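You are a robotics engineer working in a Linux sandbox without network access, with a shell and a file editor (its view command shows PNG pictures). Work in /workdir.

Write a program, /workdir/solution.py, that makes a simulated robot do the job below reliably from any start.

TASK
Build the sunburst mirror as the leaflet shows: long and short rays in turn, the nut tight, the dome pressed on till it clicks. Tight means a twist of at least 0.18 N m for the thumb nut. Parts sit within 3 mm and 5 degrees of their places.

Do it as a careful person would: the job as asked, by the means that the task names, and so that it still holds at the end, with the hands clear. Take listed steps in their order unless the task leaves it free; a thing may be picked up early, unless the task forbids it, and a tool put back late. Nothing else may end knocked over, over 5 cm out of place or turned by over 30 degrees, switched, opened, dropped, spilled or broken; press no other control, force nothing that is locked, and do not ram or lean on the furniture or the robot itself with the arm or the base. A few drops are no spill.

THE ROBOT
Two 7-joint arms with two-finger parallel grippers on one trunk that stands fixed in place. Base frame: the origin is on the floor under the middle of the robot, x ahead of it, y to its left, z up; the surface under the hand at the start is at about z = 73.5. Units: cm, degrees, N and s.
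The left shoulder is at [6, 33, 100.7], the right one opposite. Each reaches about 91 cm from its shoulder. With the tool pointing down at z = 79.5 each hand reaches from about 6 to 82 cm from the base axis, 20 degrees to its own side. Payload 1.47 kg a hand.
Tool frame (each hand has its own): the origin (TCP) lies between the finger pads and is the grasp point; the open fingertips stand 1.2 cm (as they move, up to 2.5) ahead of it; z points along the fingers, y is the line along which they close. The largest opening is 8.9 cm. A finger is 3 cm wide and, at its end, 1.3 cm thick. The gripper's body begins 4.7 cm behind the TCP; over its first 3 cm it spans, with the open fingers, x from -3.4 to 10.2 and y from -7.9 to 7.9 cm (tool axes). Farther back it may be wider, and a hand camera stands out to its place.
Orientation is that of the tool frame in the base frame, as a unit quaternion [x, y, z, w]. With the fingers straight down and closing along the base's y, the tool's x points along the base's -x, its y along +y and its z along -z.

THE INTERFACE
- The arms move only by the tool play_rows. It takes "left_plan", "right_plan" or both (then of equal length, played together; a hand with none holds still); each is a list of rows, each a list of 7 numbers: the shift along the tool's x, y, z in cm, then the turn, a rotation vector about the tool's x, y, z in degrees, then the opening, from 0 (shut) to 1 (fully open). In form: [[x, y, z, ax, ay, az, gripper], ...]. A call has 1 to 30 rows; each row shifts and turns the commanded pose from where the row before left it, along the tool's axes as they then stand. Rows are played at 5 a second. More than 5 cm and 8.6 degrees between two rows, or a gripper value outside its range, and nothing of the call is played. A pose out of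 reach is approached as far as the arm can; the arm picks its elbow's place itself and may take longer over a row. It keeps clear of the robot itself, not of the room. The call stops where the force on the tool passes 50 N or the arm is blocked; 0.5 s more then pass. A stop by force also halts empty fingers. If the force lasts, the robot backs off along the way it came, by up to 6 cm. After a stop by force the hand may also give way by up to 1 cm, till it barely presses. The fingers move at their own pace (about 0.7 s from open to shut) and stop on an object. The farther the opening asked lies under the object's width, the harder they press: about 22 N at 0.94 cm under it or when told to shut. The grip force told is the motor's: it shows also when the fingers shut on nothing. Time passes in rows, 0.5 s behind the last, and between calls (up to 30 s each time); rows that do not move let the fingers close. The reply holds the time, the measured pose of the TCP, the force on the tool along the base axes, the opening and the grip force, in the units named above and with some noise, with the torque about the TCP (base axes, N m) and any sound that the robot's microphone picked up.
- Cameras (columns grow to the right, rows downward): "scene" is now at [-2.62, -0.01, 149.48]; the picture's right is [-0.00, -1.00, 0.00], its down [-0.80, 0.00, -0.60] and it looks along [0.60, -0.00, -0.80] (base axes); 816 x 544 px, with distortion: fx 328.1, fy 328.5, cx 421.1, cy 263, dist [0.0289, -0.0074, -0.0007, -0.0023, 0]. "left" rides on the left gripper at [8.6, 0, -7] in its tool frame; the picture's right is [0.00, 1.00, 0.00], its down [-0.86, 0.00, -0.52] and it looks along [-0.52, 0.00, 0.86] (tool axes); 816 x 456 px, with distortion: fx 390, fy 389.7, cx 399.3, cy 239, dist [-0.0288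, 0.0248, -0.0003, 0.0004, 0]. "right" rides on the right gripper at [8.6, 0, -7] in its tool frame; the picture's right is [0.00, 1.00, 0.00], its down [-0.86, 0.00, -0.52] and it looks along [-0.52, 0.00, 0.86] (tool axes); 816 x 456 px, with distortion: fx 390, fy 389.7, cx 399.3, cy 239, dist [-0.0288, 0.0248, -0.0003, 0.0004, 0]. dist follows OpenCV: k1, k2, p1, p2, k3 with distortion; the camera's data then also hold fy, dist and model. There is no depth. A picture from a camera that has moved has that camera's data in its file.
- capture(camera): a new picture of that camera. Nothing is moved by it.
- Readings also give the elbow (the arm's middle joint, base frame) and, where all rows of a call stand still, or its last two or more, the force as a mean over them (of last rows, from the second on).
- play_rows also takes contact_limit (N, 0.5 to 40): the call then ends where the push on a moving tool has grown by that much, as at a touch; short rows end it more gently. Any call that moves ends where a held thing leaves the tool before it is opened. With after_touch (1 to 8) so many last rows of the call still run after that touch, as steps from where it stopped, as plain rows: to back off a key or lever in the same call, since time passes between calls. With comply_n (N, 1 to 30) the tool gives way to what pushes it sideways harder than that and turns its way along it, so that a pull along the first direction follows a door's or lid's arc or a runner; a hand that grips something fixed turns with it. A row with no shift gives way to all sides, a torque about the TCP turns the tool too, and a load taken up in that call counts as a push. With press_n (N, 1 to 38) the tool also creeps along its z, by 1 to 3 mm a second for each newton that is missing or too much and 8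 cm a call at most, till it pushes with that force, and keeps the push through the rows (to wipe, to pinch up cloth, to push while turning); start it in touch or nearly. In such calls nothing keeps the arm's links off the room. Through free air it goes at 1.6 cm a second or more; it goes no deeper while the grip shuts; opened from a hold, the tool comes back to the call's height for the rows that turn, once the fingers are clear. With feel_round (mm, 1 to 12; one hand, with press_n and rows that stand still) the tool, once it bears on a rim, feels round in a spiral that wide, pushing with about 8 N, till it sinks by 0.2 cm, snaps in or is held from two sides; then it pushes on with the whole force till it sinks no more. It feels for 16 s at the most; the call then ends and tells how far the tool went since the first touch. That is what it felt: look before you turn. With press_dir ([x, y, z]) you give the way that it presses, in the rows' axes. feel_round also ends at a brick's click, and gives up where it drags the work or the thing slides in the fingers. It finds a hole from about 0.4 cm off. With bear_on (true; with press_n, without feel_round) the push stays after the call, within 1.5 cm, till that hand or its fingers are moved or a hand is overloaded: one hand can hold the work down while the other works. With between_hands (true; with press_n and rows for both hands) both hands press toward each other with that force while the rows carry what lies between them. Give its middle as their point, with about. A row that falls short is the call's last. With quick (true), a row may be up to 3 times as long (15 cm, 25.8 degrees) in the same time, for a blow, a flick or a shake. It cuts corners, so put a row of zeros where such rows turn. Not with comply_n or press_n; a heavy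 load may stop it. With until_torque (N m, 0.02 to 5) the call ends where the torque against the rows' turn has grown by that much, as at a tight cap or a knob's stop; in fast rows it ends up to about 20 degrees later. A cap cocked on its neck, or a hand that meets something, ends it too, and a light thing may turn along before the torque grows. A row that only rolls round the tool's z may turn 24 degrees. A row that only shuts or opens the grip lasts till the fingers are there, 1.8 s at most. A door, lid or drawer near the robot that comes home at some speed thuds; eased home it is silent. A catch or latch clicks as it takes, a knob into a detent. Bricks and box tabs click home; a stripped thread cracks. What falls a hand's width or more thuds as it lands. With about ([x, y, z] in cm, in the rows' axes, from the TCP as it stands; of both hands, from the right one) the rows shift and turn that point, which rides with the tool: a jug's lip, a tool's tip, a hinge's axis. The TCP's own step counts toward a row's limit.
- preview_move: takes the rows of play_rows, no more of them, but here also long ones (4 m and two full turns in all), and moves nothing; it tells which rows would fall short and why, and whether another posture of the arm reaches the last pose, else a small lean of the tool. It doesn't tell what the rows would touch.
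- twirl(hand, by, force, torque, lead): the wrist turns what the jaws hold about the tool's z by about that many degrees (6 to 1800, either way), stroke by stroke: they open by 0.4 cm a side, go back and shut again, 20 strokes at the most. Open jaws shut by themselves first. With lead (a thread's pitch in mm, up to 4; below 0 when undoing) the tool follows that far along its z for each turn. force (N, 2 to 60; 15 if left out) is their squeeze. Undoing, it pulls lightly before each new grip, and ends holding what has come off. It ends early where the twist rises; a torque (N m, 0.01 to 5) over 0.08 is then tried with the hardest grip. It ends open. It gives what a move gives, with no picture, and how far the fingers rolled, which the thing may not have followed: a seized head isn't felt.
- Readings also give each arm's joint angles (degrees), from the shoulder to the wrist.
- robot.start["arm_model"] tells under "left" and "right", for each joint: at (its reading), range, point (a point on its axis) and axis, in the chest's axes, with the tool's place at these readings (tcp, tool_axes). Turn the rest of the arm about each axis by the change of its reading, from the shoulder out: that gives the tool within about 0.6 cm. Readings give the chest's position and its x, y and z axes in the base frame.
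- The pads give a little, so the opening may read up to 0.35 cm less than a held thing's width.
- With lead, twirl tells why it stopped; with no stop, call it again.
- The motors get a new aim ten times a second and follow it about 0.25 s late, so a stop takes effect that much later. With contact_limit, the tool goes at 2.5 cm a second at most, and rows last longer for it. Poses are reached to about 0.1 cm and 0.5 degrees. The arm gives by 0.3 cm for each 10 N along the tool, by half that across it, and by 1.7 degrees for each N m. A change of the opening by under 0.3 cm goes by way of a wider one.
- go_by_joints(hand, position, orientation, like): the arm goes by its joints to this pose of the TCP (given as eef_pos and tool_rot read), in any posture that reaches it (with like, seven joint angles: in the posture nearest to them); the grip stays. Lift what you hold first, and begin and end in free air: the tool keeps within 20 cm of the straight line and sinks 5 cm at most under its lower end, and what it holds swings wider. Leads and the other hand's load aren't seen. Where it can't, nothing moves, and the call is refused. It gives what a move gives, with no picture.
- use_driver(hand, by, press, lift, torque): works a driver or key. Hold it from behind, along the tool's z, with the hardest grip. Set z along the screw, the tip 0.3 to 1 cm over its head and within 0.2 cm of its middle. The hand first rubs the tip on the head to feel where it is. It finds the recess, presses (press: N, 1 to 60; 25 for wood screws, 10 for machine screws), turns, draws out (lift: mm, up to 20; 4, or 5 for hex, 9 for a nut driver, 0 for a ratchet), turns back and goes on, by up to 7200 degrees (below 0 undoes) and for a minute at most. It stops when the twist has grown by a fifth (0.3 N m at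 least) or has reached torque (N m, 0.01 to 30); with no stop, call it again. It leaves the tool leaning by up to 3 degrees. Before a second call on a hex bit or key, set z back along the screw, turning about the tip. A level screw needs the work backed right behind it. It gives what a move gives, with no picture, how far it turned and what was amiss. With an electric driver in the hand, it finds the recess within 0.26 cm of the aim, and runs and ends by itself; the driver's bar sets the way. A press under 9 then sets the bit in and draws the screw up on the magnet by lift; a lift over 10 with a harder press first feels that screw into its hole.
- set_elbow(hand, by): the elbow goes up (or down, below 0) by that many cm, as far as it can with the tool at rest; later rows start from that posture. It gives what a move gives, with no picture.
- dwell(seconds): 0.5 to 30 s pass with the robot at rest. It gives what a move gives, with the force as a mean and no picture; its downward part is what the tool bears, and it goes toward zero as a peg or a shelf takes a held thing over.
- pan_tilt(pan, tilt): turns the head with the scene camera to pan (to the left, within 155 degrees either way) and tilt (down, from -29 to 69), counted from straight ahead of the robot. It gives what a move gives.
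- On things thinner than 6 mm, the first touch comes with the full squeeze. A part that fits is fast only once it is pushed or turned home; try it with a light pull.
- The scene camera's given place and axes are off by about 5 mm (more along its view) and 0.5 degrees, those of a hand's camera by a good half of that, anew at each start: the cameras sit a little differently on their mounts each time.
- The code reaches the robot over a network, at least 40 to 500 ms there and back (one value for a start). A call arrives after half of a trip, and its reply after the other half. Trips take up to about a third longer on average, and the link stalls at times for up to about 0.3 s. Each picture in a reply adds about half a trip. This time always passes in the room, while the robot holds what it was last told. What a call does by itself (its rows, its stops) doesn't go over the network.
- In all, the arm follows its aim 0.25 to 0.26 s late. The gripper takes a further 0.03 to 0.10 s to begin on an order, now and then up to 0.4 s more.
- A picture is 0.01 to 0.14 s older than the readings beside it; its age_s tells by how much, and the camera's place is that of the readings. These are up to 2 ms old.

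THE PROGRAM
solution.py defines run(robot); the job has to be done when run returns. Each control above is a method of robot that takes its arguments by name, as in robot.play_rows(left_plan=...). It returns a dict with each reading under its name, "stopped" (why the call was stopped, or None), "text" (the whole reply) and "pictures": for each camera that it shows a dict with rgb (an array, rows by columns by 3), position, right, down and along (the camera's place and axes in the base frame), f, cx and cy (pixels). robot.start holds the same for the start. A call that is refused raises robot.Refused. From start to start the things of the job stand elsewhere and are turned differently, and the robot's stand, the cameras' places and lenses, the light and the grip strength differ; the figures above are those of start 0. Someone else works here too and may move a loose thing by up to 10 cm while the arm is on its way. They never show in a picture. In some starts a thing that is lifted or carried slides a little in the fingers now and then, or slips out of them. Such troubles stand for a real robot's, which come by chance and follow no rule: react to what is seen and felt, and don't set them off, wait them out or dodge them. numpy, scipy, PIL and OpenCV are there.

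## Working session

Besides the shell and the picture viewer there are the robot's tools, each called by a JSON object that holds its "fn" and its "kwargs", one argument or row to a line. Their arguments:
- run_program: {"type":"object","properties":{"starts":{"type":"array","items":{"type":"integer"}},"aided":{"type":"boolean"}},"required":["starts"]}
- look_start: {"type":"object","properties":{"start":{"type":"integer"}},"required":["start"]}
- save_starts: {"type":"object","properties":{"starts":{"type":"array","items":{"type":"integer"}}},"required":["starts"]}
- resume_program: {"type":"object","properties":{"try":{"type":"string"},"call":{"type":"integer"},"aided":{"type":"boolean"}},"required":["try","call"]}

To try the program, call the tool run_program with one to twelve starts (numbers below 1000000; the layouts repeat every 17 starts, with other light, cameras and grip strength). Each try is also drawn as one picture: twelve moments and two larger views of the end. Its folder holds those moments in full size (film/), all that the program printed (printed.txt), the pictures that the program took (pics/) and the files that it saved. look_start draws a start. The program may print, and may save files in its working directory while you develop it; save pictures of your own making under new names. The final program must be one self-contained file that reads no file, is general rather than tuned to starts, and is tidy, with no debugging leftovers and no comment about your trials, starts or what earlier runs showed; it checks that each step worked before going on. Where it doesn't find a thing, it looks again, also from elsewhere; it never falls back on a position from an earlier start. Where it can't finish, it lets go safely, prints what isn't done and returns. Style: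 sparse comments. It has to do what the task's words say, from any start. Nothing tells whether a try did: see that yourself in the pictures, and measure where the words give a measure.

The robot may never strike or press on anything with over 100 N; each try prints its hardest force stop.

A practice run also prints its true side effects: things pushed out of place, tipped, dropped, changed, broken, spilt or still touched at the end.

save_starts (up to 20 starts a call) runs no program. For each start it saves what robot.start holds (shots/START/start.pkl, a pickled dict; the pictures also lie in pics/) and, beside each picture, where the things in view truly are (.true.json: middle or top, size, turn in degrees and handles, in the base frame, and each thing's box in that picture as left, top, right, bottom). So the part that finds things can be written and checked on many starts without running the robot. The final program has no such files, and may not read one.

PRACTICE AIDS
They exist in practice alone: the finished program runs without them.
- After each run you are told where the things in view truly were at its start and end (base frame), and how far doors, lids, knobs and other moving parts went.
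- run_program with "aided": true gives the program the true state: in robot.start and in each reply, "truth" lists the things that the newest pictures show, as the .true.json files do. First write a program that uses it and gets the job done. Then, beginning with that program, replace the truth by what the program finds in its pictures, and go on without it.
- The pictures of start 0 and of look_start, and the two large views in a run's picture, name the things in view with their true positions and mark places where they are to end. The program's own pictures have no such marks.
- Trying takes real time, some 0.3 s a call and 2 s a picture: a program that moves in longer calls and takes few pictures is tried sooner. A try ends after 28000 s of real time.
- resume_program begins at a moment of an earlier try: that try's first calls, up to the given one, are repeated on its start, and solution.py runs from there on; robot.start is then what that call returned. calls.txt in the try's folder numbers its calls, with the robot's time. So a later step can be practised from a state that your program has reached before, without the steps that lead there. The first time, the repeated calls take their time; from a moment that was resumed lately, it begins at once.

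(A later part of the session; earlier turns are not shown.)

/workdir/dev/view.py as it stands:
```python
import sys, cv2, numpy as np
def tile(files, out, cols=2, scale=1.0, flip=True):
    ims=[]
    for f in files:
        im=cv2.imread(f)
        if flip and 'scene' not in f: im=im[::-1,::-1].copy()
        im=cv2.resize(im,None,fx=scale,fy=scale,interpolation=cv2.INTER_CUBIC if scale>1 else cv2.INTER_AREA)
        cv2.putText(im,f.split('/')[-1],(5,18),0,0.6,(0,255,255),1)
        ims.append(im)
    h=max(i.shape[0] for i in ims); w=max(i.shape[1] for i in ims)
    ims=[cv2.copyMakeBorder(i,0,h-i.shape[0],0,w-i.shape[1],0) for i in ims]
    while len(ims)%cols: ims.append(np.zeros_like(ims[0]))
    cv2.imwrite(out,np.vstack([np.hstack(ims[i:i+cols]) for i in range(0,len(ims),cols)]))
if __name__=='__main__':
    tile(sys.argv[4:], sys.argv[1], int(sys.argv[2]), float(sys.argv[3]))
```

View /workdir/tmp/a.png

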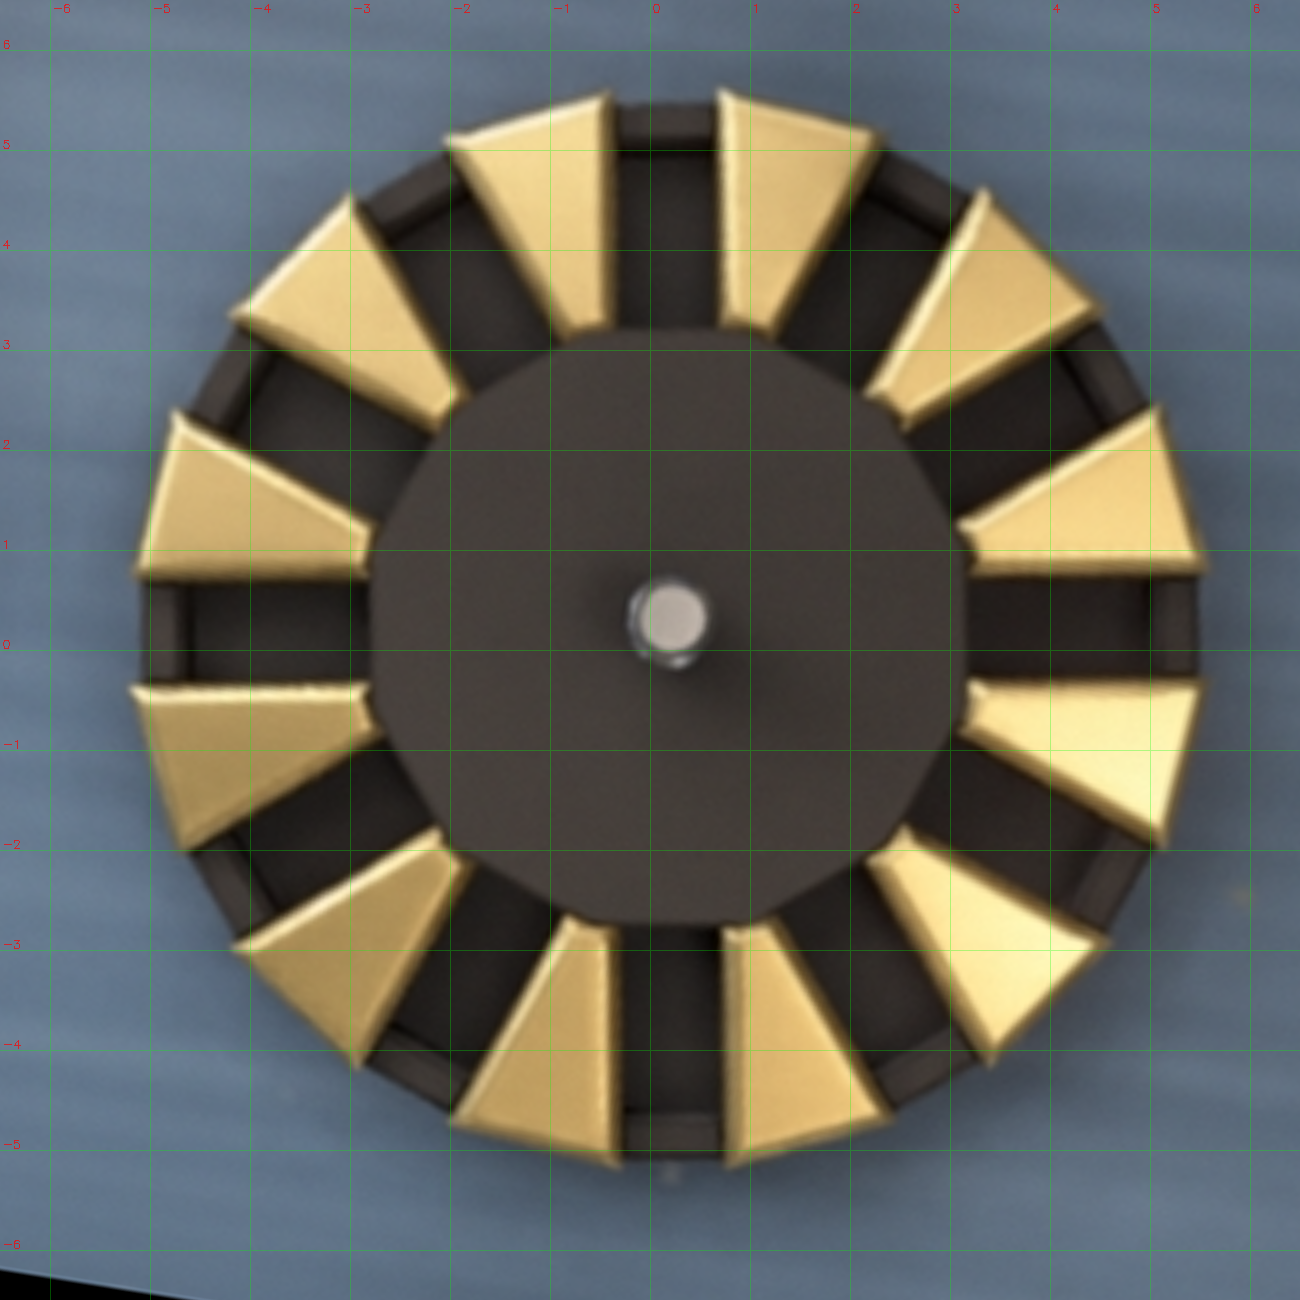

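View /workdir/tmp/b.png

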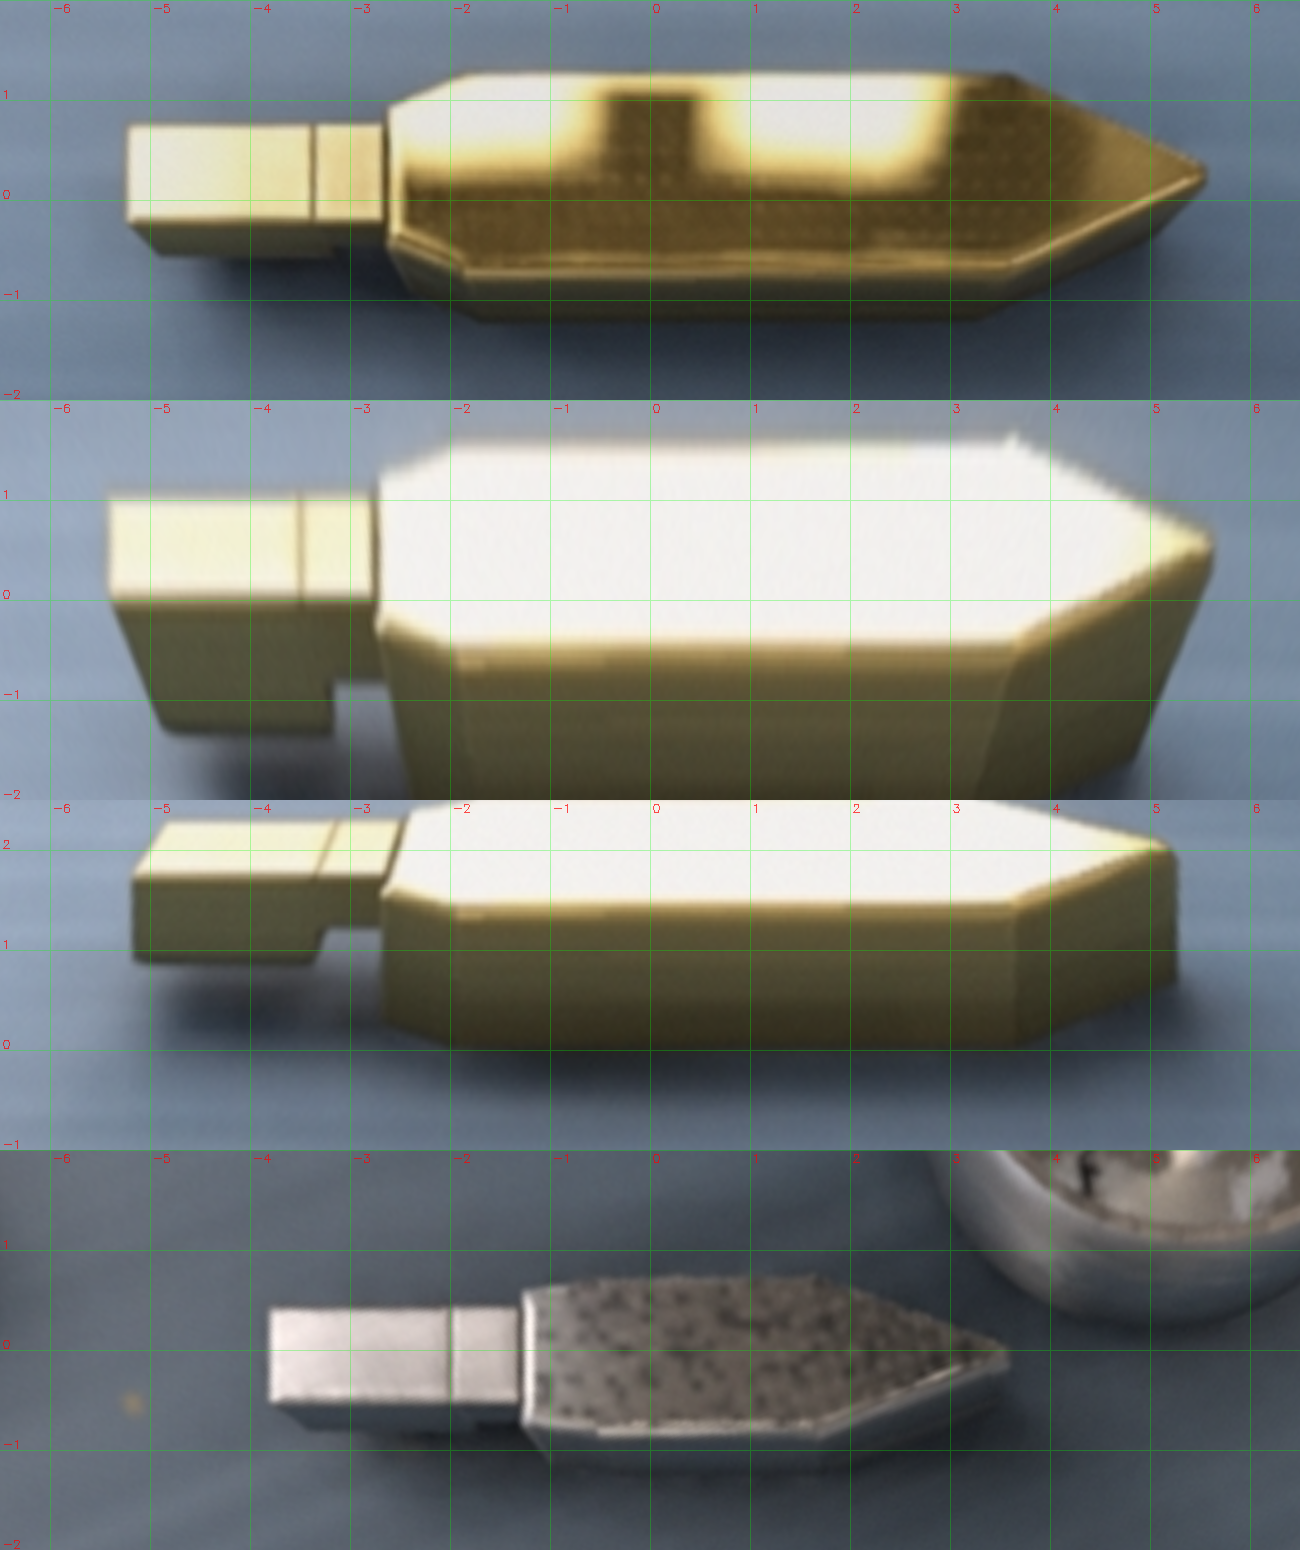

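```bash
cd /workdir; cat > dev/lib0.py <<'EOF'
import numpy as np, cv2, pickle
from scipy.spatial.transform import Rotation as Rot
np.set_printoptions(suppress=True, linewidth=200)
def rot(axis, deg):
    return Rot.from_rotvec(np.asarray(axis, float)*deg, degrees=True).as_matrix()
def down(yaw, pitch=0.0, roll=0.0):
    return rot([0,0,1], yaw) @ rot([0,1,0], -pitch) @ rot([1,0,0], roll) @ np.diag([-1., 1., -1.])
def yaw_of(R): return np.degrees(np.arctan2(-R[0,1], R[1,1]))
def wrap(a): return (a+180)%360-180

class Bot:
    def __init__(s, robot):
        s.r = robot; s.last = robot.start; s.grip = {h: min(1, robot.start[h+'_opening']/8.9) for h in ('left','right')}
        s.log = []; s.cmd = {h: s.pose(h) for h in ('left','right')}
    def pose(s, h):
        return np.array(s.last[h+'_eef_pos'], float), Rot.from_quat(s.last[h+'_tool_rot']).as_matrix()
    def extra(s):
        skip = ('clock','left_','right_','chest','head')
        return [l for l in s.last['text'].split('\n') if not l.startswith(skip) and 'joints allow' not in l]
    def show(s, h, tag):
        p1, R1 = s.pose(h); p, R = s.cmd[h]
        print(tag, h[0], np.round(p1,2), 'err', np.round(p1-p,2), np.round(Rot.from_matrix(R1 @ R.T).as_rotvec(degrees=True),1), 'F', s.last[h+'_ft_force'], 'T', s.last[h+'_torque'], 'op', s.last[h+'_opening'], s.last[h+'_finger_force'], 'j', np.round(s.last[h+'_joint angles']).astype(int), 'el', np.round(s.last[h+'_elbow']), 't', s.last['clock'], s.last['stopped'] or '', s.extra() or '')
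    def rows(s, h, p, R, step=4.0, turn=8.0, grip=None, spin=None):
        p0, R0 = s.cmd[h]
        g = s.grip[h] if grip is None else grip
        if spin is None: spin = wrap(yaw_of(R)-yaw_of(R0))
        rv = Rot.from_matrix(R0.T @ rot([0,0,1], -spin) @ R).as_rotvec(degrees=True)
        n = int(max(1, np.ceil(np.linalg.norm(p-p0)/step), np.ceil((np.linalg.norm(rv)+abs(spin))/turn)))
        out = []; Rk = R0
        for k in range(1, n+1):
            Rn = rot([0,0,1], spin*k/n) @ R0 @ rot(rv, k/n)
            out.append([*(Rk.T @ (p-p0)/n), *Rot.from_matrix(Rk.T @ Rn).as_rotvec(degrees=True), g]); Rk = Rn
        return [[float(v) for v in r] for r in out]
    def move(s, h, p=None, R=None, step=4.0, turn=8.0, grip=None, spin=None, still=0, tag='move', **kw):
        p = s.cmd[h][0] if p is None else np.array(p, float)
        if R is None: R = s.cmd[h][1]
        rows = s.rows(h, p, R, step, turn, grip, spin)
        if grip is not None: s.grip[h] = grip
        rows += [[0,0,0,0,0,0,s.grip[h]]]*still
        for i in range(0, len(rows), 30):
            s.last = s.r.play_rows(**{h+'_plan': rows[i:i+30]}, **kw)
            if s.last['stopped']: break
        s.cmd[h] = (p, R)
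        s.show(h, tag)
        if s.last['stopped'] or 'press_n' in kw: s.cmd[h] = s.pose(h)
        return s.last
    def by(s, h, d, **kw):
        return s.move(h, s.cmd[h][0]+np.array(d, float), **kw)
    def call(s, name, h, **kw):
        s.last = getattr(s.r, name)(hand=h, **kw); s.show(h, name)
        return s.last
    def joints(s, h, p, R, like=None):
        s.cmd[h] = (np.array(p, float), R)
        kw = {} if like is None else dict(like=[float(v) for v in like])
        return s.call('go_by_joints', h, position=[float(v) for v in p], orientation=Rot.from_matrix(R).as_quat().tolist(), **kw)
    def snap(s, cam, tag=''):
        r = s.r.capture(camera=cam); r = {**s.last, **r}
        s.log.append((tag, cam, r))
        return r['pictures'][cam]
    def save(s):
        pickle.dump(s.log, open('log.pkl','wb'))
    def look(s, h, target, yaw, pitch, dist, tag='', side=0, **kw):
        R = down(yaw, pitch)
        along = R @ np.array([-0.517, 0, 0.856])
        up = R @ np.array([0.856, 0, 0.517])
        d = along*np.cos(0.15)+up*np.sin(0.15)
        c = np.array(target) - dist*d + side*R[:,1]
        p = c - R @ np.array([8.6, 0, -7])
        s.move(h, p, R, **kw)
        return s.snap(h, tag)
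EOF
cat > dev/e2.py <<'EOF'
def run(robot):
    b = Bot(robot); L='left'; Rr='right'
    b.move(Rr, [38,-38,100], down(90))
    b.move(L, [48,15,92], down(0))
    for k in range(2): b.by(L,[0,0,0])
    for d in ([.05,0,0],[.05,0,0],[.1,0,0],[-.1,0,0],[-.1,0,0],[0,.1,0],[0,.1,0],[0,-.1,0],[0,0,-.1],[0,0,-.1],[0,0,-1],[0,0,1]): b.by(L,d,tag=str(d))
    for k in range(2):
        p=b.snap(L,'rep'); print({k:v for k,v in p.items() if k!='rgb'})
    H=[55,2.2,75]
    for yaw,pitch,dist,side in ((0,0,17,0),(-45,0,17,4),(-90,0,16,0),(-135,0,22,-5),(-180,0,24,0),(-225,-15,20,0),(-270,0,17,0)):
        b.look(L,H,yaw,pitch,dist,'hub',side)
    b.call('set_elbow', L, by=20)
    b.move(L,[45,12,85],down(-180))
    for g in (1,.75,.55,.4,.25,.1,0):
        b.move(L,[40,14,77.5],grip=g,still=3)
        b.snap(L,'finger')
        b.move(L,[40,14,73.5],step=.2,contact_limit=3,tag='touch')
        b.by(L,[0,0,0],still=2)
        b.by(L,[0,0,1])
    b.move(L,[40,14,95],grip=1)
    b.move(L,[40,40,100],down(-90))
    b.move(Rr,[48,-10,92],down(45))
    for yaw,pitch,dist,side in ((0,0,17,0),(45,0,17,4),(90,0,19,0),(135,0,22,-5),(180,0,26,0),(225,-15,24,0),(270,0,19,0)):
        b.look(Rr,H,yaw,pitch,dist,'hub',side)
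    b.save()
EOF
cat dev/lib0.py dev/e2.py > solution.py
```

```text
(no output)
```

{"fn": "run_program", "kwargs": {
  "starts": [0],
  "aided": true
}}

```text
start 0: the program ran to its end; ended at 113 s after 86 calls; force stops 0; side effects: none; picture: runs/004_start0/film.png
truly, at the start (base frame, cm): slotted mirror hub middle [55.0, 2.2, 74.9], turned -81.0 degrees; long gold ray middle [59.9, 13.8, 74.2], turned 8.0 degrees; short silver ray middle [43.7, -17.4, 74.2], turned -112.0 degrees; long gold ray middle [47.8, 22.3, 74.2], turned 136.0 degrees; short silver ray middle [43.8, -36.8, 74.2], turned 32.0 degrees; long gold ray middle [46.8, 32.3, 74.2], turned -11.0 degrees; short silver ray middle [36.2, -27.4, 74.2], turned 90.0 degrees; long gold ray middle [56.2, 34.9, 74.2], turned -89.0 degrees; short silver ray middle [44.8, 0.7, 74.2], turned 69.0 degrees; long gold ray middle [69.7, 6.4, 74.2], turned 170.0 degrees; short silver ray middle [38.4, 2.8, 74.2], turned -68.0 degrees; long gold ray middle [76.0, 22.9, 74.2], turned -171.0 degrees; short silver ray middle [52.1, -31.9, 74.2], turned -98.0 degrees; round mirror bezel middle [70.4, 40.8, 74.2], turned -119.0 degrees; thumb nut middle [49.3, -8.6, 74.1], turned 120.0 degrees; mirror dome middle [53.0, -20.8, 74.6], turned 110.0 degrees
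truly, at the end (base frame, cm): slotted mirror hub middle [60.4, -2.2, 74.9], turned -80.0 degrees; long gold ray middle [59.9, 13.8, 74.2], turned 8.0 degrees; short silver ray middle [43.7, -17.4, 74.2], turned -112.0 degrees; long gold ray middle [47.8, 22.3, 74.2], turned 136.0 degrees; short silver ray middle [43.8, -36.8, 74.2], turned 32.0 degrees; long gold ray middle [46.8, 32.3, 74.2], turned -11.0 degrees; short silver ray middle [36.2, -27.4, 74.2], turned 90.0 degrees; short silver ray middle [44.8, 0.7, 74.2], turned 69.0 degrees; long gold ray middle [69.7, 6.4, 74.2], turned 170.0 degrees; short silver ray middle [38.4, 2.8, 74.2], turned -68.0 degrees; long gold ray middle [76.0, 22.9, 74.2], turned -171.0 degrees; short silver ray middle [52.1, -31.9, 74.2], turned -98.0 degrees; round mirror bezel middle [70.4, 40.8, 74.2], turned -119.0 degrees; thumb nut middle [49.3, -8.6, 74.1], turned 120.0 degrees; mirror dome middle [53.0, -20.8, 74.6], turned 110.0 degrees; leaflet middle [70.9, -30.6, 86.8], turned -84.0 degrees
 j [ 153  -94  -61   96  -91  119 -142] el [ 34. -43. 101.] t 100.9  
move r [59.09 -7.84 90.97] err [  2.01 -10.04   7.27] [ 0.3 -0.5 17. ] F [-9.8, -3.2, 4.0] T [0.35, -0.46, 0.39] op 8.92 0.0 j [ 158  -93  -65   88  -94  114 -133] el [ 35. -40. 102.] t 102.1  ['right hand out of reach, approached as far as the arm can: row 2 (row 2: the arm would meet the other arm; short by 0.7 cm and 2.0 degrees)']
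move r [58.67 -7.45 90.86] err [  5.02 -13.95   7.16] [  0.2   0.1 -21.5] F [-2.2, -1.9, 1.5] T [0.15, -0.09, 0.05] op 8.92 0.1 j [ 169  -33 -134   93  -25   65 -162] el [ 25. -33. 123.] t 104.9  ['right hand out of reach, approached as far as the arm can: row 2 (row 2: the arm would meet the other arm; short by 0.9 cm and 7.0 degrees)']
move r [ 58.76 -10.06  92.27] err [  3.76 -13.58   6.72] [  0.1  -0.1 -31.4] F [-1.2, -0.5, -0.2] T [-0.02, -0.03, 0.06] op 8.92 0.0 j [ 152  -84  -72   89  -84  108 -175] el [ 34. -42. 105.] t 107.2  ['right hand out of reach, approached as far as the arm can: row 6 (row 6: joint 7 at its end (1 is at the shoulder); short by 0.6 cm and 8.0 degrees)']
move r [ 58.76 -10.06  92.26] err [  0.34 -15.91   3.94] [  0.1  -0.  -76.4] F [-0.4, 0.1, 0.7] T [0.0, -0.02, 0.03] op 8.92 0.1 j [ 152  -84  -72   89  -84  108 -175] el [ 34. -42. 105.] t 108.5  ['right hand out of reach, approached as far as the arm can: row 1 (row 1: joint 7 at its end (1 is at the shoulder); short by 0.9 cm and 8.0 degrees)']
move r [58.53 -9.89 92.36] err [  2.16 -12.09   0.35] [   0.1   -0.  -120.9] F [-0.1, 0.3, 0.1] T [-0.01, -0.01, 0.04] op 8.92 0.0 j [ 155  -91  -65   90  -91  115 -175] el [ 34. -41. 103.] t 109.7  ['right hand out of reach, approached as far as the arm can: row 1 (row 1: joint 7 at its end (1 is at the shoulder); short by 0.8 cm and 7.0 degrees)']
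move r [58.56 -9.94 92.38] err [ 5.93 -9.77  2.57] [  13.6   17.3 -164.7] F [-0.4, -0.5, -0.2] T [0.01, 0.0, -0.01] op 8.92 0.1 j [ 155  -91  -65   90  -91  115 -175] el [ 34. -41. 103.] t 110.9  ['right hand out of reach, approached as far as the arm can: row 1 (row 1: joint 7 at its end (1 is at the shoulder); short by 0.7 cm and 6.0 degrees)']
move r [58.56 -9.94 92.37] err [  3.56 -10.82   6.82] [ -0.1  -0.1 149. ] F [-0.1, -0.3, -0.2] T [0.01, 0.0, 0.02] op 8.92 0.0 j [ 155  -91  -65   90  -91  115 -175] el [ 34. -41. 103.] t 112.1  ['right hand out of reach, approached as far as the arm can: row 1 (row 1: joint 7 at its end (1 is at the shoulder); short by 0.6 cm and 6.0 degrees)']
```

```bash
cd /workdir; cat $(ls -d runs/* | tail -1)/printed.txt
```

```text
move r [ 38.57 -34.74 101.22] err [0.57 3.26 1.22] [  0.1  -0.2 -15.8] F [0.6, -0.3, 0.0] T [0.01, 0.01, -0.01] op 8.92 0.0 j [ 135 -114  -24  125  -68  156 -175] el [ 28. -52.  93.] t 2.9  ['right hand out of reach, approached as far as the arm can: row 11 (row 11: joint 2, 7 at its end (1 is at the shoulder); short by 1.7 cm and 8.0 degrees)']
move l [48.03 15.07 92.25] err [0.03 0.07 0.25] [0.  0.1 0. ] F [-0.5, -0.1, 0.2] T [0.04, 0.03, -0.01] op 8.9 0.1 j [  38    1  -15  124    0   56 -157] el [ 11.  31. 130.] t 4.2  
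move l [48.02 15.11 92.2 ] err [0.02 0.11 0.2 ] [0. 0. 0.] F [-0.2, 0.5, 0.5] T [0.01, -0.04, -0.02] op 8.9 0.1 j [  38    0  -15  124    0   55 -157] el [ 11.  31. 130.] t 5.1  
move l [48.03 15.11 92.2 ] err [0.03 0.11 0.2 ] [0. 0. 0.] F [0.0, -0.4, 0.6] T [-0.01, 0.0, 0.0] op 8.9 0.0 j [  38    0  -15  124    0   55 -157] el [ 11.  31. 130.] t 6.0  
[0.05, 0, 0] l [48.03 15.01 92.18] err [-0.02  0.01  0.18] [0. 0. 0.] F [-0.1, 0.6, -0.3] T [-0.03, 0.05, -0.01] op 8.9 0.0 j [  38    1  -15  124    0   55 -157] el [ 11.  31. 130.] t 6.9  
[0.05, 0, 0] l [48.15 15.03 92.09] err [0.05 0.03 0.09] [0.  0.  0.1] F [0.3, -0.1, 0.3] T [-0.03, 0.01, 0.02] op 8.9 0.1 j [  38    1  -15  124    0   55 -157] el [ 11.  31. 130.] t 7.9  
[0.1, 0, 0] l [48.26 15.02 92.09] err [0.06 0.02 0.09] [0.  0.  0.1] F [-0.1, 0.4, -0.1] T [0.01, 0.03, -0.01] op 8.9 0.2 j [  38    1  -15  124    0   55 -157] el [ 11.  31. 130.] t 8.7  
[-0.1, 0, 0] l [48.12 14.99 92.09] err [ 0.02 -0.01  0.09] [0.  0.  0.1] F [-0.2, -0.8, 0.4] T [0.03, 0.01, -0.01] op 8.9 0.0 j [  38    1  -15  124    0   55 -157] el [ 11.  31. 130.] t 9.7  
[-0.1, 0, 0] l [48.02 15.04 92.1 ] err [0.02 0.04 0.1 ] [0. 0. 0.] F [-0.2, -0.9, -0.2] T [0.02, 0.01, -0.03] op 8.9 0.1 j [  38    1  -15  124    0   55 -157] el [ 11.  31. 130.] t 10.6  
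[0, 0.1, 0] l [48.04 15.14 92.1 ] err [0.04 0.04 0.1 ] [0.  0.  0.1] F [-0.1, 0.5, -0.6] T [-0.01, -0.02, 0.01] op 8.9 0.1 j [  38    1  -15  124    0   55 -157] el [ 11.  30. 130.] t 11.6  
[0, 0.1, 0] l [48.03 15.24 91.99] err [ 0.03  0.04 -0.01] [0.  0.  0.1] F [-0.1, -0.1, 0.7] T [0.01, 0.02, 0.0] op 8.9 0.0 j [  38    1  -15  124    0   55 -157] el [ 11.  30. 130.] t 12.5  
[0, -0.1, 0] l [48.02 15.12 91.98] err [ 0.02  0.02 -0.02] [0. 0. 0.] F [-0.2, 0.7, -0.6] T [0.01, -0.01, 0.0] op 8.9 0.2 j [  38    1  -15  124    0   55 -157] el [ 11.  30. 130.] t 13.4  
[0, 0, -0.1] l [48.03 15.15 91.9 ] err [0.03 0.05 0.  ] [0. 0. 0.] F [-0.2, -0.3, -0.7] T [-0.02, -0.01, -0.01] op 8.9 0.1 j [  38    1  -15  124    0   55 -157] el [ 11.  31. 130.] t 14.3  
[0, 0, -0.1] l [47.92 15.14 91.76] err [-0.08  0.04 -0.04] [0.  0.  0.1] F [-0.3, -0.3, 0.1] T [0.02, -0.03, -0.01] op 8.9 0.2 j [  38    1  -15  125    0   55 -157] el [ 11.  31. 130.] t 15.2  
[0, 0, -1] l [47.91 15.13 90.81] err [-0.09  0.03  0.01] [0. 0. 0.] F [0.5, 0.4, -0.1] T [0.03, 0.01, -0.01] op 8.9 0.1 j [  38    1  -15  126    0   53 -157] el [ 11.  31. 130.] t 16.1  
[0, 0, 1] l [47.94 15.14 91.79] err [-0.06  0.04 -0.01] [0. 0. 0.] F [0.2, -0.1, -0.3] T [0.0, 0.0, 0.02] op 8.9 0.1 j [  38    1  -15  125    0   55 -157] el [ 11.  31. 130.] t 17.1  
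{'position': array([39.37, 15.08, 98.87]), 'right': array([-0.0012,  1.    , -0.0017]), 'down': array([0.8559, 0.002 , 0.5171]), 'along': array([ 0.5171, -0.0007, -0.8559]), 'f': 390.0, 'cx': 399.3, 'cy': 239.0, 'fy': 389.7, 'dist': array([-0.0288,  0.0248, -0.0003,  0.0004,  0.    ]), 'model': 'radial', 'age_s': 0.043}
{'position': array([39.37, 15.08, 98.86]), 'right': array([-0.0013,  1.    , -0.0016]), 'down': array([0.856 , 0.0019, 0.517 ]), 'along': array([ 0.517 , -0.0006, -0.856 ]), 'f': 390.0, 'cx': 399.3, 'cy': 239.0, 'fy': 389.7, 'dist': array([-0.0288,  0.0248, -0.0003,  0.0004,  0.    ]), 'model': 'radial', 'age_s': 0.021}
move l [57.1   2.15 83.85] err [ 0.02 -0.05  0.15] [0. 0. 0.] F [0.2, -0.2, 0.2] T [0.01, 0.0, 0.0] op 8.9 0.1 j [  40   32  -11   95    7   54 -153] el [ 22.  21. 123.] t 20.1  
move l [59.32  3.43 83.79] err [ 0.02 -0.12  0.09] [-0.  -0.1 -0. ] F [0.0, -0.7, -0.3] T [-0.01, 0.0, -0.02] op 8.9 0.0 j [  -6   45   47   89  -35   62 -176] el [ 30.  32. 119.] t 23.2  
move l [57.56  1.89 83.37] err [2.56 2.16 0.59] [-0.3 -0.2 25.7] F [-0.6, -0.3, 0.4] T [0.0, 0.02, -0.02] op 8.9 0.1 j [ -20   86   96   88  -86   96 -176] el [ 35.  38. 104.] t 25.0  ['left hand out of reach, approached as far as the arm can: row 3 (row 3: joint 7 at its end (1 is at the shoulder); short by 0.5 cm and 3.0 degrees)']
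move l [57.49  1.91 83.39] err [ 6.14 -3.71 -4.93] [-0.1 -0.  70.6] F [-0.5, 0.1, -0.8] T [0.0, 0.01, 0.01] op 8.9 0.0 j [ -19   87   98   88  -88   98 -176] el [ 35.  38. 103.] t 27.0  ['left hand out of reach, approached as far as the arm can: row 1 (row 1: joint 7 at its end (1 is at the shoulder); short by 1.4 cm and 8.0 degrees)']
move l [57.5   1.92 83.38] err [ 1.9  -0.28 -6.79] [ -0.1  -0.  115.6] F [-0.2, 0.0, -0.2] T [0.02, 0.01, 0.0] op 8.9 0.0 j [ -19   87   98   88  -88   98 -176] el [ 35.  38. 103.] t 28.2  ['left hand out of reach, approached as far as the arm can: row 1 (row 1: joint 7 at its end (1 is at the shoulder); short by 0.9 cm and 8.0 degrees)']
move l [57.5   1.92 83.38] err [ 5.24 -3.02 -2.46] [-12.4  17.4 159.3] F [0.2, 0.2, -0.2] T [0.0, 0.02, 0.02] op 8.9 0.1 j [ -19   87   98   88  -88   98 -176] el [ 35.  38. 103.] t 29.5  ['left hand out of reach, approached as far as the arm can: row 1 (row 1: joint 7 at its end (1 is at the shoulder); short by 0.8 cm and 6.0 degrees)']
move l [57.5   1.92 83.38] err [ 2.5  -2.36 -0.32] [   0.1   -0.1 -154.4] F [0.3, -0.2, -1.3] T [0.03, 0.0, -0.01] op 8.9 0.0 j [ -19   87   98   88  -88   98 -176] el [ 35.  38. 103.] t 30.7  ['left hand out of reach, approached as far as the arm can: row 1 (row 1: joint 7 at its end (1 is at the shoulder); short by 0.5 cm and 6.0 degrees)']
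set_elbow l [57.5   1.92 83.38] err [ 2.5  -2.36 -0.32] [   0.1   -0.1 -154.4] F [-0.3, 0.2, 0.3] T [-0.03, 0.04, 0.0] op 8.9 0.1 j [ -19   87   98   88  -88   98 -176] el [ 35.  38. 103.] t 32.0  ['left hand out of reach, approached as far as the arm can: row 1']
move l [69.55 -0.32 84.66] err [ 24.55 -12.32  -0.34] [   0.2    0.  -155.2] F [-1.0, 0.1, -0.9] T [-0.03, -0.01, 0.01] op 8.9 0.0 j [  18   83   92   20  -90   98 -117] el [ 32.  20. 105.] t 35.1  ['left hand out of reach, approached as far as the arm can: row 12 (row 12: the arm is stretched; short by 0.3 cm and 1.0 degrees)']
move l [69.55 -0.39 84.45] err [ 29.55 -14.39   6.95] [   0.2    0.  -155.5] F [1.0, 0.1, 0.1] T [-0.04, 0.04, 0.03] op 8.9 0.1 j [  18   83   92   19  -90   98 -118] el [ 32.  19. 104.] t 36.1  ['left hand out of reach, approached as far as the arm can: row 1 (row 1: the arm is stretched; short by 2.8 cm and 0.0 degrees)']
touch l [69.45 -0.44 80.21] err [ 29.45 -14.44   6.71] [   0.2    0.  -155.5] F [0.7, 0.0, -0.5] T [-0.01, -0.01, -0.04] op 8.9 0.0 j [  10   86   91   34  -89   94 -112] el [ 34.  23. 103.] t 41.1  
move l [69.46 -0.43 80.25] err [ 29.46 -14.43   6.75] [   0.2    0.  -155.5] F [0.4, -0.4, 0.0] T [0.0, 0.02, -0.01] op 8.9 0.1 j [  10   86   91   34  -89   94 -112] el [ 34.  23. 103.] t 42.4  
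move l [69.53 -0.41 81.29] err [ 29.53 -14.41   6.79] [  -0.    -0.  -155.5] F [0.1, 0.4, -0.4] T [-0.02, 0.01, 0.02] op 8.9 0.1 j [  11   85   91   32  -88   94 -113] el [ 34.  22. 103.] t 43.4  
move l [69.39 -0.37 84.25] err [ 29.39 -14.37   6.75] [   0.2    0.  -155.5] F [0.0, 1.0, 0.1] T [0.03, 0.0, 0.02] op 6.66 0.1 j [  13   83   90   29  -87   97 -114] el [ 33.  21. 104.] t 44.9  
touch l [69.6  -0.32 80.32] err [ 29.6  -14.32   6.82] [   0.2    0.  -155.5] F [0.3, 0.2, -0.2] T [-0.02, 0.02, 0.02] op 6.66 0.0 j [  10   86   89   33  -87   93 -112] el [ 34.  23. 103.] t 49.9  
move l [69.59 -0.36 80.34] err [ 29.59 -14.36   6.84] [   0.2    0.  -155.5] F [-0.6, 0.3, 0.7] T [-0.02, -0.03, -0.01] op 6.66 0.1 j [  10   86   89   33  -87   93 -112] el [ 34.  23. 103.] t 51.2  
move l [69.56 -0.37 81.29] err [ 29.56 -14.37   6.79] [   0.2    0.  -155.5] F [1.2, 0.3, -0.6] T [0.0, 0.0, -0.06] op 6.66 0.0 j [  11   85   89   32  -86   94 -113] el [ 34.  22. 103.] t 52.2  
move l [69.53 -0.41 84.26] err [ 29.53 -14.41   6.76] [   0.2    0.  -155.5] F [0.5, 0.5, -1.5] T [0.0, 0.05, 0.0] op 4.91 0.1 j [  15   82   88   25  -85   96 -116] el [ 33.  21. 105.] t 53.7  
touch l [69.49 -0.44 80.26] err [ 29.49 -14.44   6.76] [   0.2    0.  -155.6] F [-0.3, 0.6, -0.5] T [0.0, -0.01, -0.01] op 4.91 0.1 j [  10   85   87   34  -84   92 -112] el [ 34.  23. 103.] t 58.8  
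move l [69.51 -0.42 80.3 ] err [ 29.51 -14.42   6.8 ] [   0.2    0.  -155.5] F [-0.3, -0.5, 0.4] T [-0.01, 0.0, 0.01] op 4.91 0.0 j [  10   85   87   34  -84   92 -112] el [ 34.  23. 103.] t 60.1  
move l [69.48 -0.43 81.36] err [ 29.48 -14.43   6.86] [   0.2    0.  -155.5] F [0.6, -0.6, -0.1] T [0.0, 0.0, -0.01] op 4.91 0.1 j [  10   84   86   33  -84   93 -112] el [ 34.  22. 103.] t 61.0  
move l [69.47 -0.41 84.36] err [ 29.47 -14.41   6.86] [   0.2    0.  -155.5] F [0.5, 0.9, 0.6] T [-0.02, 0.04, 0.03] op 3.6 0.0 j [  14   82   86   26  -83   96 -115] el [ 33.  21. 105.] t 62.5  
touch l [69.47 -0.5  80.24] err [ 29.47 -14.5    6.74] [   0.2    0.  -155.5] F [-0.5, -0.1, 0.0] T [0.01, -0.01, 0.05] op 3.6 0.2 j [  10   84   84   34  -82   92 -112] el [ 34.  23. 103.] t 67.6  
move l [69.48 -0.5  80.27] err [ 29.48 -14.5    6.77] [   0.2    0.  -155.5] F [0.0, -0.4, -0.8] T [-0.03, -0.03, 0.02] op 3.6 0.1 j [  10   84   84   34  -82   92 -112] el [ 34.  23. 103.] t 68.9  
move l [69.45 -0.48 81.31] err [ 29.45 -14.48   6.81] [  -0.    -0.  -155.5] F [0.1, -0.3, -0.2] T [0.02, 0.0, -0.04] op 3.6 0.3 j [  11   84   84   33  -82   92 -112] el [ 34.  23. 104.] t 69.8  
move l [69.5  -0.41 84.18] err [ 29.5  -14.41   6.68] [   0.2    0.  -155.5] F [0.5, 0.8, 0.3] T [-0.01, 0.0, 0.02] op 2.19 0.1 j [  14   81   84   26  -80   95 -115] el [ 33.  21. 104.] t 71.3  
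touch l [69.57 -0.43 80.31] err [ 29.57 -14.43   6.81] [   0.2    0.  -155.5] F [0.4, -0.9, -0.1] T [-0.01, 0.0, -0.02] op 2.19 0.1 j [  10   84   82   33  -80   91 -112] el [ 34.  23. 103.] t 76.4  
move l [69.58 -0.42 80.33] err [ 29.58 -14.42   6.83] [   0.2    0.  -155.5] F [0.2, 0.3, -1.0] T [0.02, 0.02, 0.03] op 2.19 0.0 j [  10   84   82   33  -80   91 -112] el [ 34.  23. 103.] t 77.7  
move l [69.54 -0.41 81.26] err [ 29.54 -14.41   6.76] [   0.2    0.  -155.5] F [-0.2, -0.2, 0.2] T [0.0, 0.01, 0.0] op 2.19 0.1 j [  11   83   82   32  -80   92 -113] el [ 34.  22. 104.] t 78.6  
move l [69.52 -0.41 84.14] err [ 29.52 -14.41   6.64] [   0.2    0.  -155.5] F [-0.1, -0.2, 0.2] T [-0.01, 0.01, -0.03] op 0.8 0.1 j [  15   81   82   26  -78   94 -115] el [ 33.  21. 105.] t 80.1  
touch l [69.52 -0.43 80.28] err [ 29.52 -14.43   6.78] [   0.2    0.  -155.6] F [0.0, -0.2, -0.7] T [0.01, 0.02, 0.03] op 0.8 0.1 j [  10   83   80   33  -78   90 -112] el [ 34.  23. 103.] t 85.1  
move l [69.53 -0.4  80.26] err [ 29.53 -14.4    6.76] [   0.2    0.  -155.5] F [0.1, 0.5, 0.8] T [0.0, 0.02, -0.04] op 0.8 0.1 j [  10   83   80   34  -78   90 -112] el [ 34.  23. 103.] t 86.4  
move l [69.54 -0.49 81.32] err [ 29.54 -14.49   6.82] [   0.2    0.  -155.5] F [0.1, 0.6, 1.0] T [-0.02, -0.02, 0.01] op 0.8 0.1 j [  11   82   80   32  -78   91 -113] el [ 33.  22. 104.] t 87.5  
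move l [69.47 -0.35 84.28] err [ 29.47 -14.35   6.78] [   0.2    0.  -155.5] F [0.3, -0.1, -0.1] T [0.04, -0.02, 0.02] op 0.0 18.0 j [  14   80   80   27  -76   94 -115] el [ 33.  21. 105.] t 89.0  
touch l [69.5  -0.39 80.25] err [ 29.5  -14.39   6.75] [   0.2    0.  -155.5] F [0.2, -0.1, 0.2] T [0.0, 0.01, 0.02] op 0.0 17.7 j [  10   83   78   34  -76   90 -112] el [ 34.  23. 103.] t 94.0  
move l [69.5  -0.4  80.27] err [ 29.5  -14.4    6.77] [   0.2    0.  -155.5] F [0.7, -0.6, -0.5] T [0.0, 0.0, -0.02] op 0.0 18.4 j [  10   83   78   34  -76   90 -112] el [ 34.  23. 103.] t 95.3  
move l [69.47 -0.4  81.25] err [ 29.47 -14.4    6.75] [   0.2    0.  -155.5] F [0.2, -0.5, 0.0] T [0.01, -0.01, -0.01] op 0.0 18.1 j [  10   82   78   33  -76   90 -112] el [ 34.  23. 104.] t 96.2  
move l [69.28 -0.3  86.71] err [ 29.28 -14.3   -8.29] [   0.    -0.3 -155.8] F [0.2, -0.4, -0.1] T [0.01, -0.01, 0.01] op 8.89 0.0 j [  18   78   77   21  -74   96 -118] el [ 32.  20. 105.] t 97.7  ['left hand out of reach, approached as far as the arm can: row 2 (row 2: the arm is stretched; short by 1.1 cm and 0.0 degrees)']
move l [69.27 -0.4  86.7 ] err [ 29.27 -40.4  -13.3 ] [ -0.3   0.1 114.8] F [0.3, -0.7, 0.9] T [0.01, -0.01, -0.01] op 8.89 0.0 j [  17   78   77   22  -73   96 -116] el [ 32.  20. 105.] t 98.6  ['left hand out of reach, approached as far as the arm can: row 1 (row 1: the arm is stretched; short by 2.2 cm and 7.0 degrees)']
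move r [ 55.83 -10.75  93.32] err [ 7.83 -0.75  1.32] [  0.   0. -16.] F [0.5, 0.0, 0.7] T [0.01, 0.04, 0.01] op 8.92 0.0 j [ 153  -94  -61   96  -91  119 -142] el [ 34. -43. 101.] t 100.9  
move r [59.09 -7.84 90.97] err [  2.01 -10.04   7.27] [ 0.3 -0.5 17. ] F [-9.8, -3.2, 4.0] T [0.35, -0.46, 0.39] op 8.92 0.0 j [ 158  -93  -65   88  -94  114 -133] el [ 35. -40. 102.] t 102.1  ['right hand out of reach, approached as far as the arm can: row 2 (row 2: the arm would meet the other arm; short by 0.7 cm and 2.0 degrees)']
move r [58.67 -7.45 90.86] err [  5.02 -13.95   7.16] [  0.2   0.1 -21.5] F [-2.2, -1.9, 1.5] T [0.15, -0.09, 0.05] op 8.92 0.1 j [ 169  -33 -134   93  -25   65 -162] el [ 25. -33. 123.] t 104.9  ['right hand out of reach, approached as far as the arm can: row 2 (row 2: the arm would meet the other arm; short by 0.9 cm and 7.0 degrees)']
move r [ 58.76 -10.06  92.27] err [  3.76 -13.58   6.72] [  0.1  -0.1 -31.4] F [-1.2, -0.5, -0.2] T [-0.02, -0.03, 0.06] op 8.92 0.0 j [ 152  -84  -72   89  -84  108 -175] el [ 34. -42. 105.] t 107.2  ['right hand out of reach, approached as far as the arm can: row 6 (row 6: joint 7 at its end (1 is at the shoulder); short by 0.6 cm and 8.0 degrees)']
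move r [ 58.76 -10.06  92.26] err [  0.34 -15.91   3.94] [  0.1  -0.  -76.4] F [-0.4, 0.1, 0.7] T [0.0, -0.02, 0.03] op 8.92 0.1 j [ 152  -84  -72   89  -84  108 -175] el [ 34. -42. 105.] t 108.5  ['right hand out of reach, approached as far as the arm can: row 1 (row 1: joint 7 at its end (1 is at the shoulder); short by 0.9 cm and 8.0 degrees)']
move r [58.53 -9.89 92.36] err [  2.16 -12.09   0.35] [   0.1   -0.  -120.9] F [-0.1, 0.3, 0.1] T [-0.01, -0.01, 0.04] op 8.92 0.0 j [ 155  -91  -65   90  -91  115 -175] el [ 34. -41. 103.] t 109.7  ['right hand out of reach, approached as far as the arm can: row 1 (row 1: joint 7 at its end (1 is at the shoulder); short by 0.8 cm and 7.0 degrees)']
move r [58.56 -9.94 92.38] err [ 5.93 -9.77  2.57] [  13.6   17.3 -164.7] F [-0.4, -0.5, -0.2] T [0.01, 0.0, -0.01] op 8.92 0.1 j [ 155  -91  -65   90  -91  115 -175] el [ 34. -41. 103.] t 110.9  ['right hand out of reach, approached as far as the arm can: row 1 (row 1: joint 7 at its end (1 is at the shoulder); short by 0.7 cm and 6.0 degrees)']
move r [58.56 -9.94 92.37] err [  3.56 -10.82   6.82] [ -0.1  -0.1 149. ] F [-0.1, -0.3, -0.2] T [0.01, 0.0, 0.02] op 8.92 0.0 j [ 155  -91  -65   90  -91  115 -175] el [ 34. -41. 103.] t 112.1  ['right hand out of reach, approached as far as the arm can: row 1 (row 1: joint 7 at its end (1 is at the shoulder); short by 0.6 cm and 6.0 degrees)']
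```

```bash
cd /workdir; R=runs/004_start0; ls $R/pics/*.png | tr '\n' ' '; python3 dev/view.py tmp/a.png 4 0.5 $(ls $R/pics/*.png | grep -v 000_)
```

```text
runs/004_start0/pics/000_left.png runs/004_start0/pics/000_right.png runs/004_start0/pics/000_scene.png runs/004_start0/pics/020_left.png runs/004_start0/pics/021_left.png runs/004_start0/pics/023_left.png runs/004_start0/pics/026_left.png runs/004_start0/pics/028_left.png runs/004_start0/pics/030_left.png runs/004_start0/pics/032_left.png runs/004_start0/pics/035_left.png runs/004_start0/pics/037_left.png runs/004_start0/pics/042_left.png runs/004_start0/pics/048_left.png runs/004_start0/pics/054_left.png runs/004_start0/pics/060_left.png runs/004_start0/pics/066_left.png runs/004_start0/pics/072_left.png runs/004_start0/pics/078_left.png runs/004_start0/pics/088_right.png runs/004_start0/pics/090_right.png runs/004_start0/pics/093_right.png runs/004_start0/pics/095_right.png runs/004_start0/pics/097_right.png runs/004_start0/pics/099_right.png runs/004_start0/pics/101_right.png 
```

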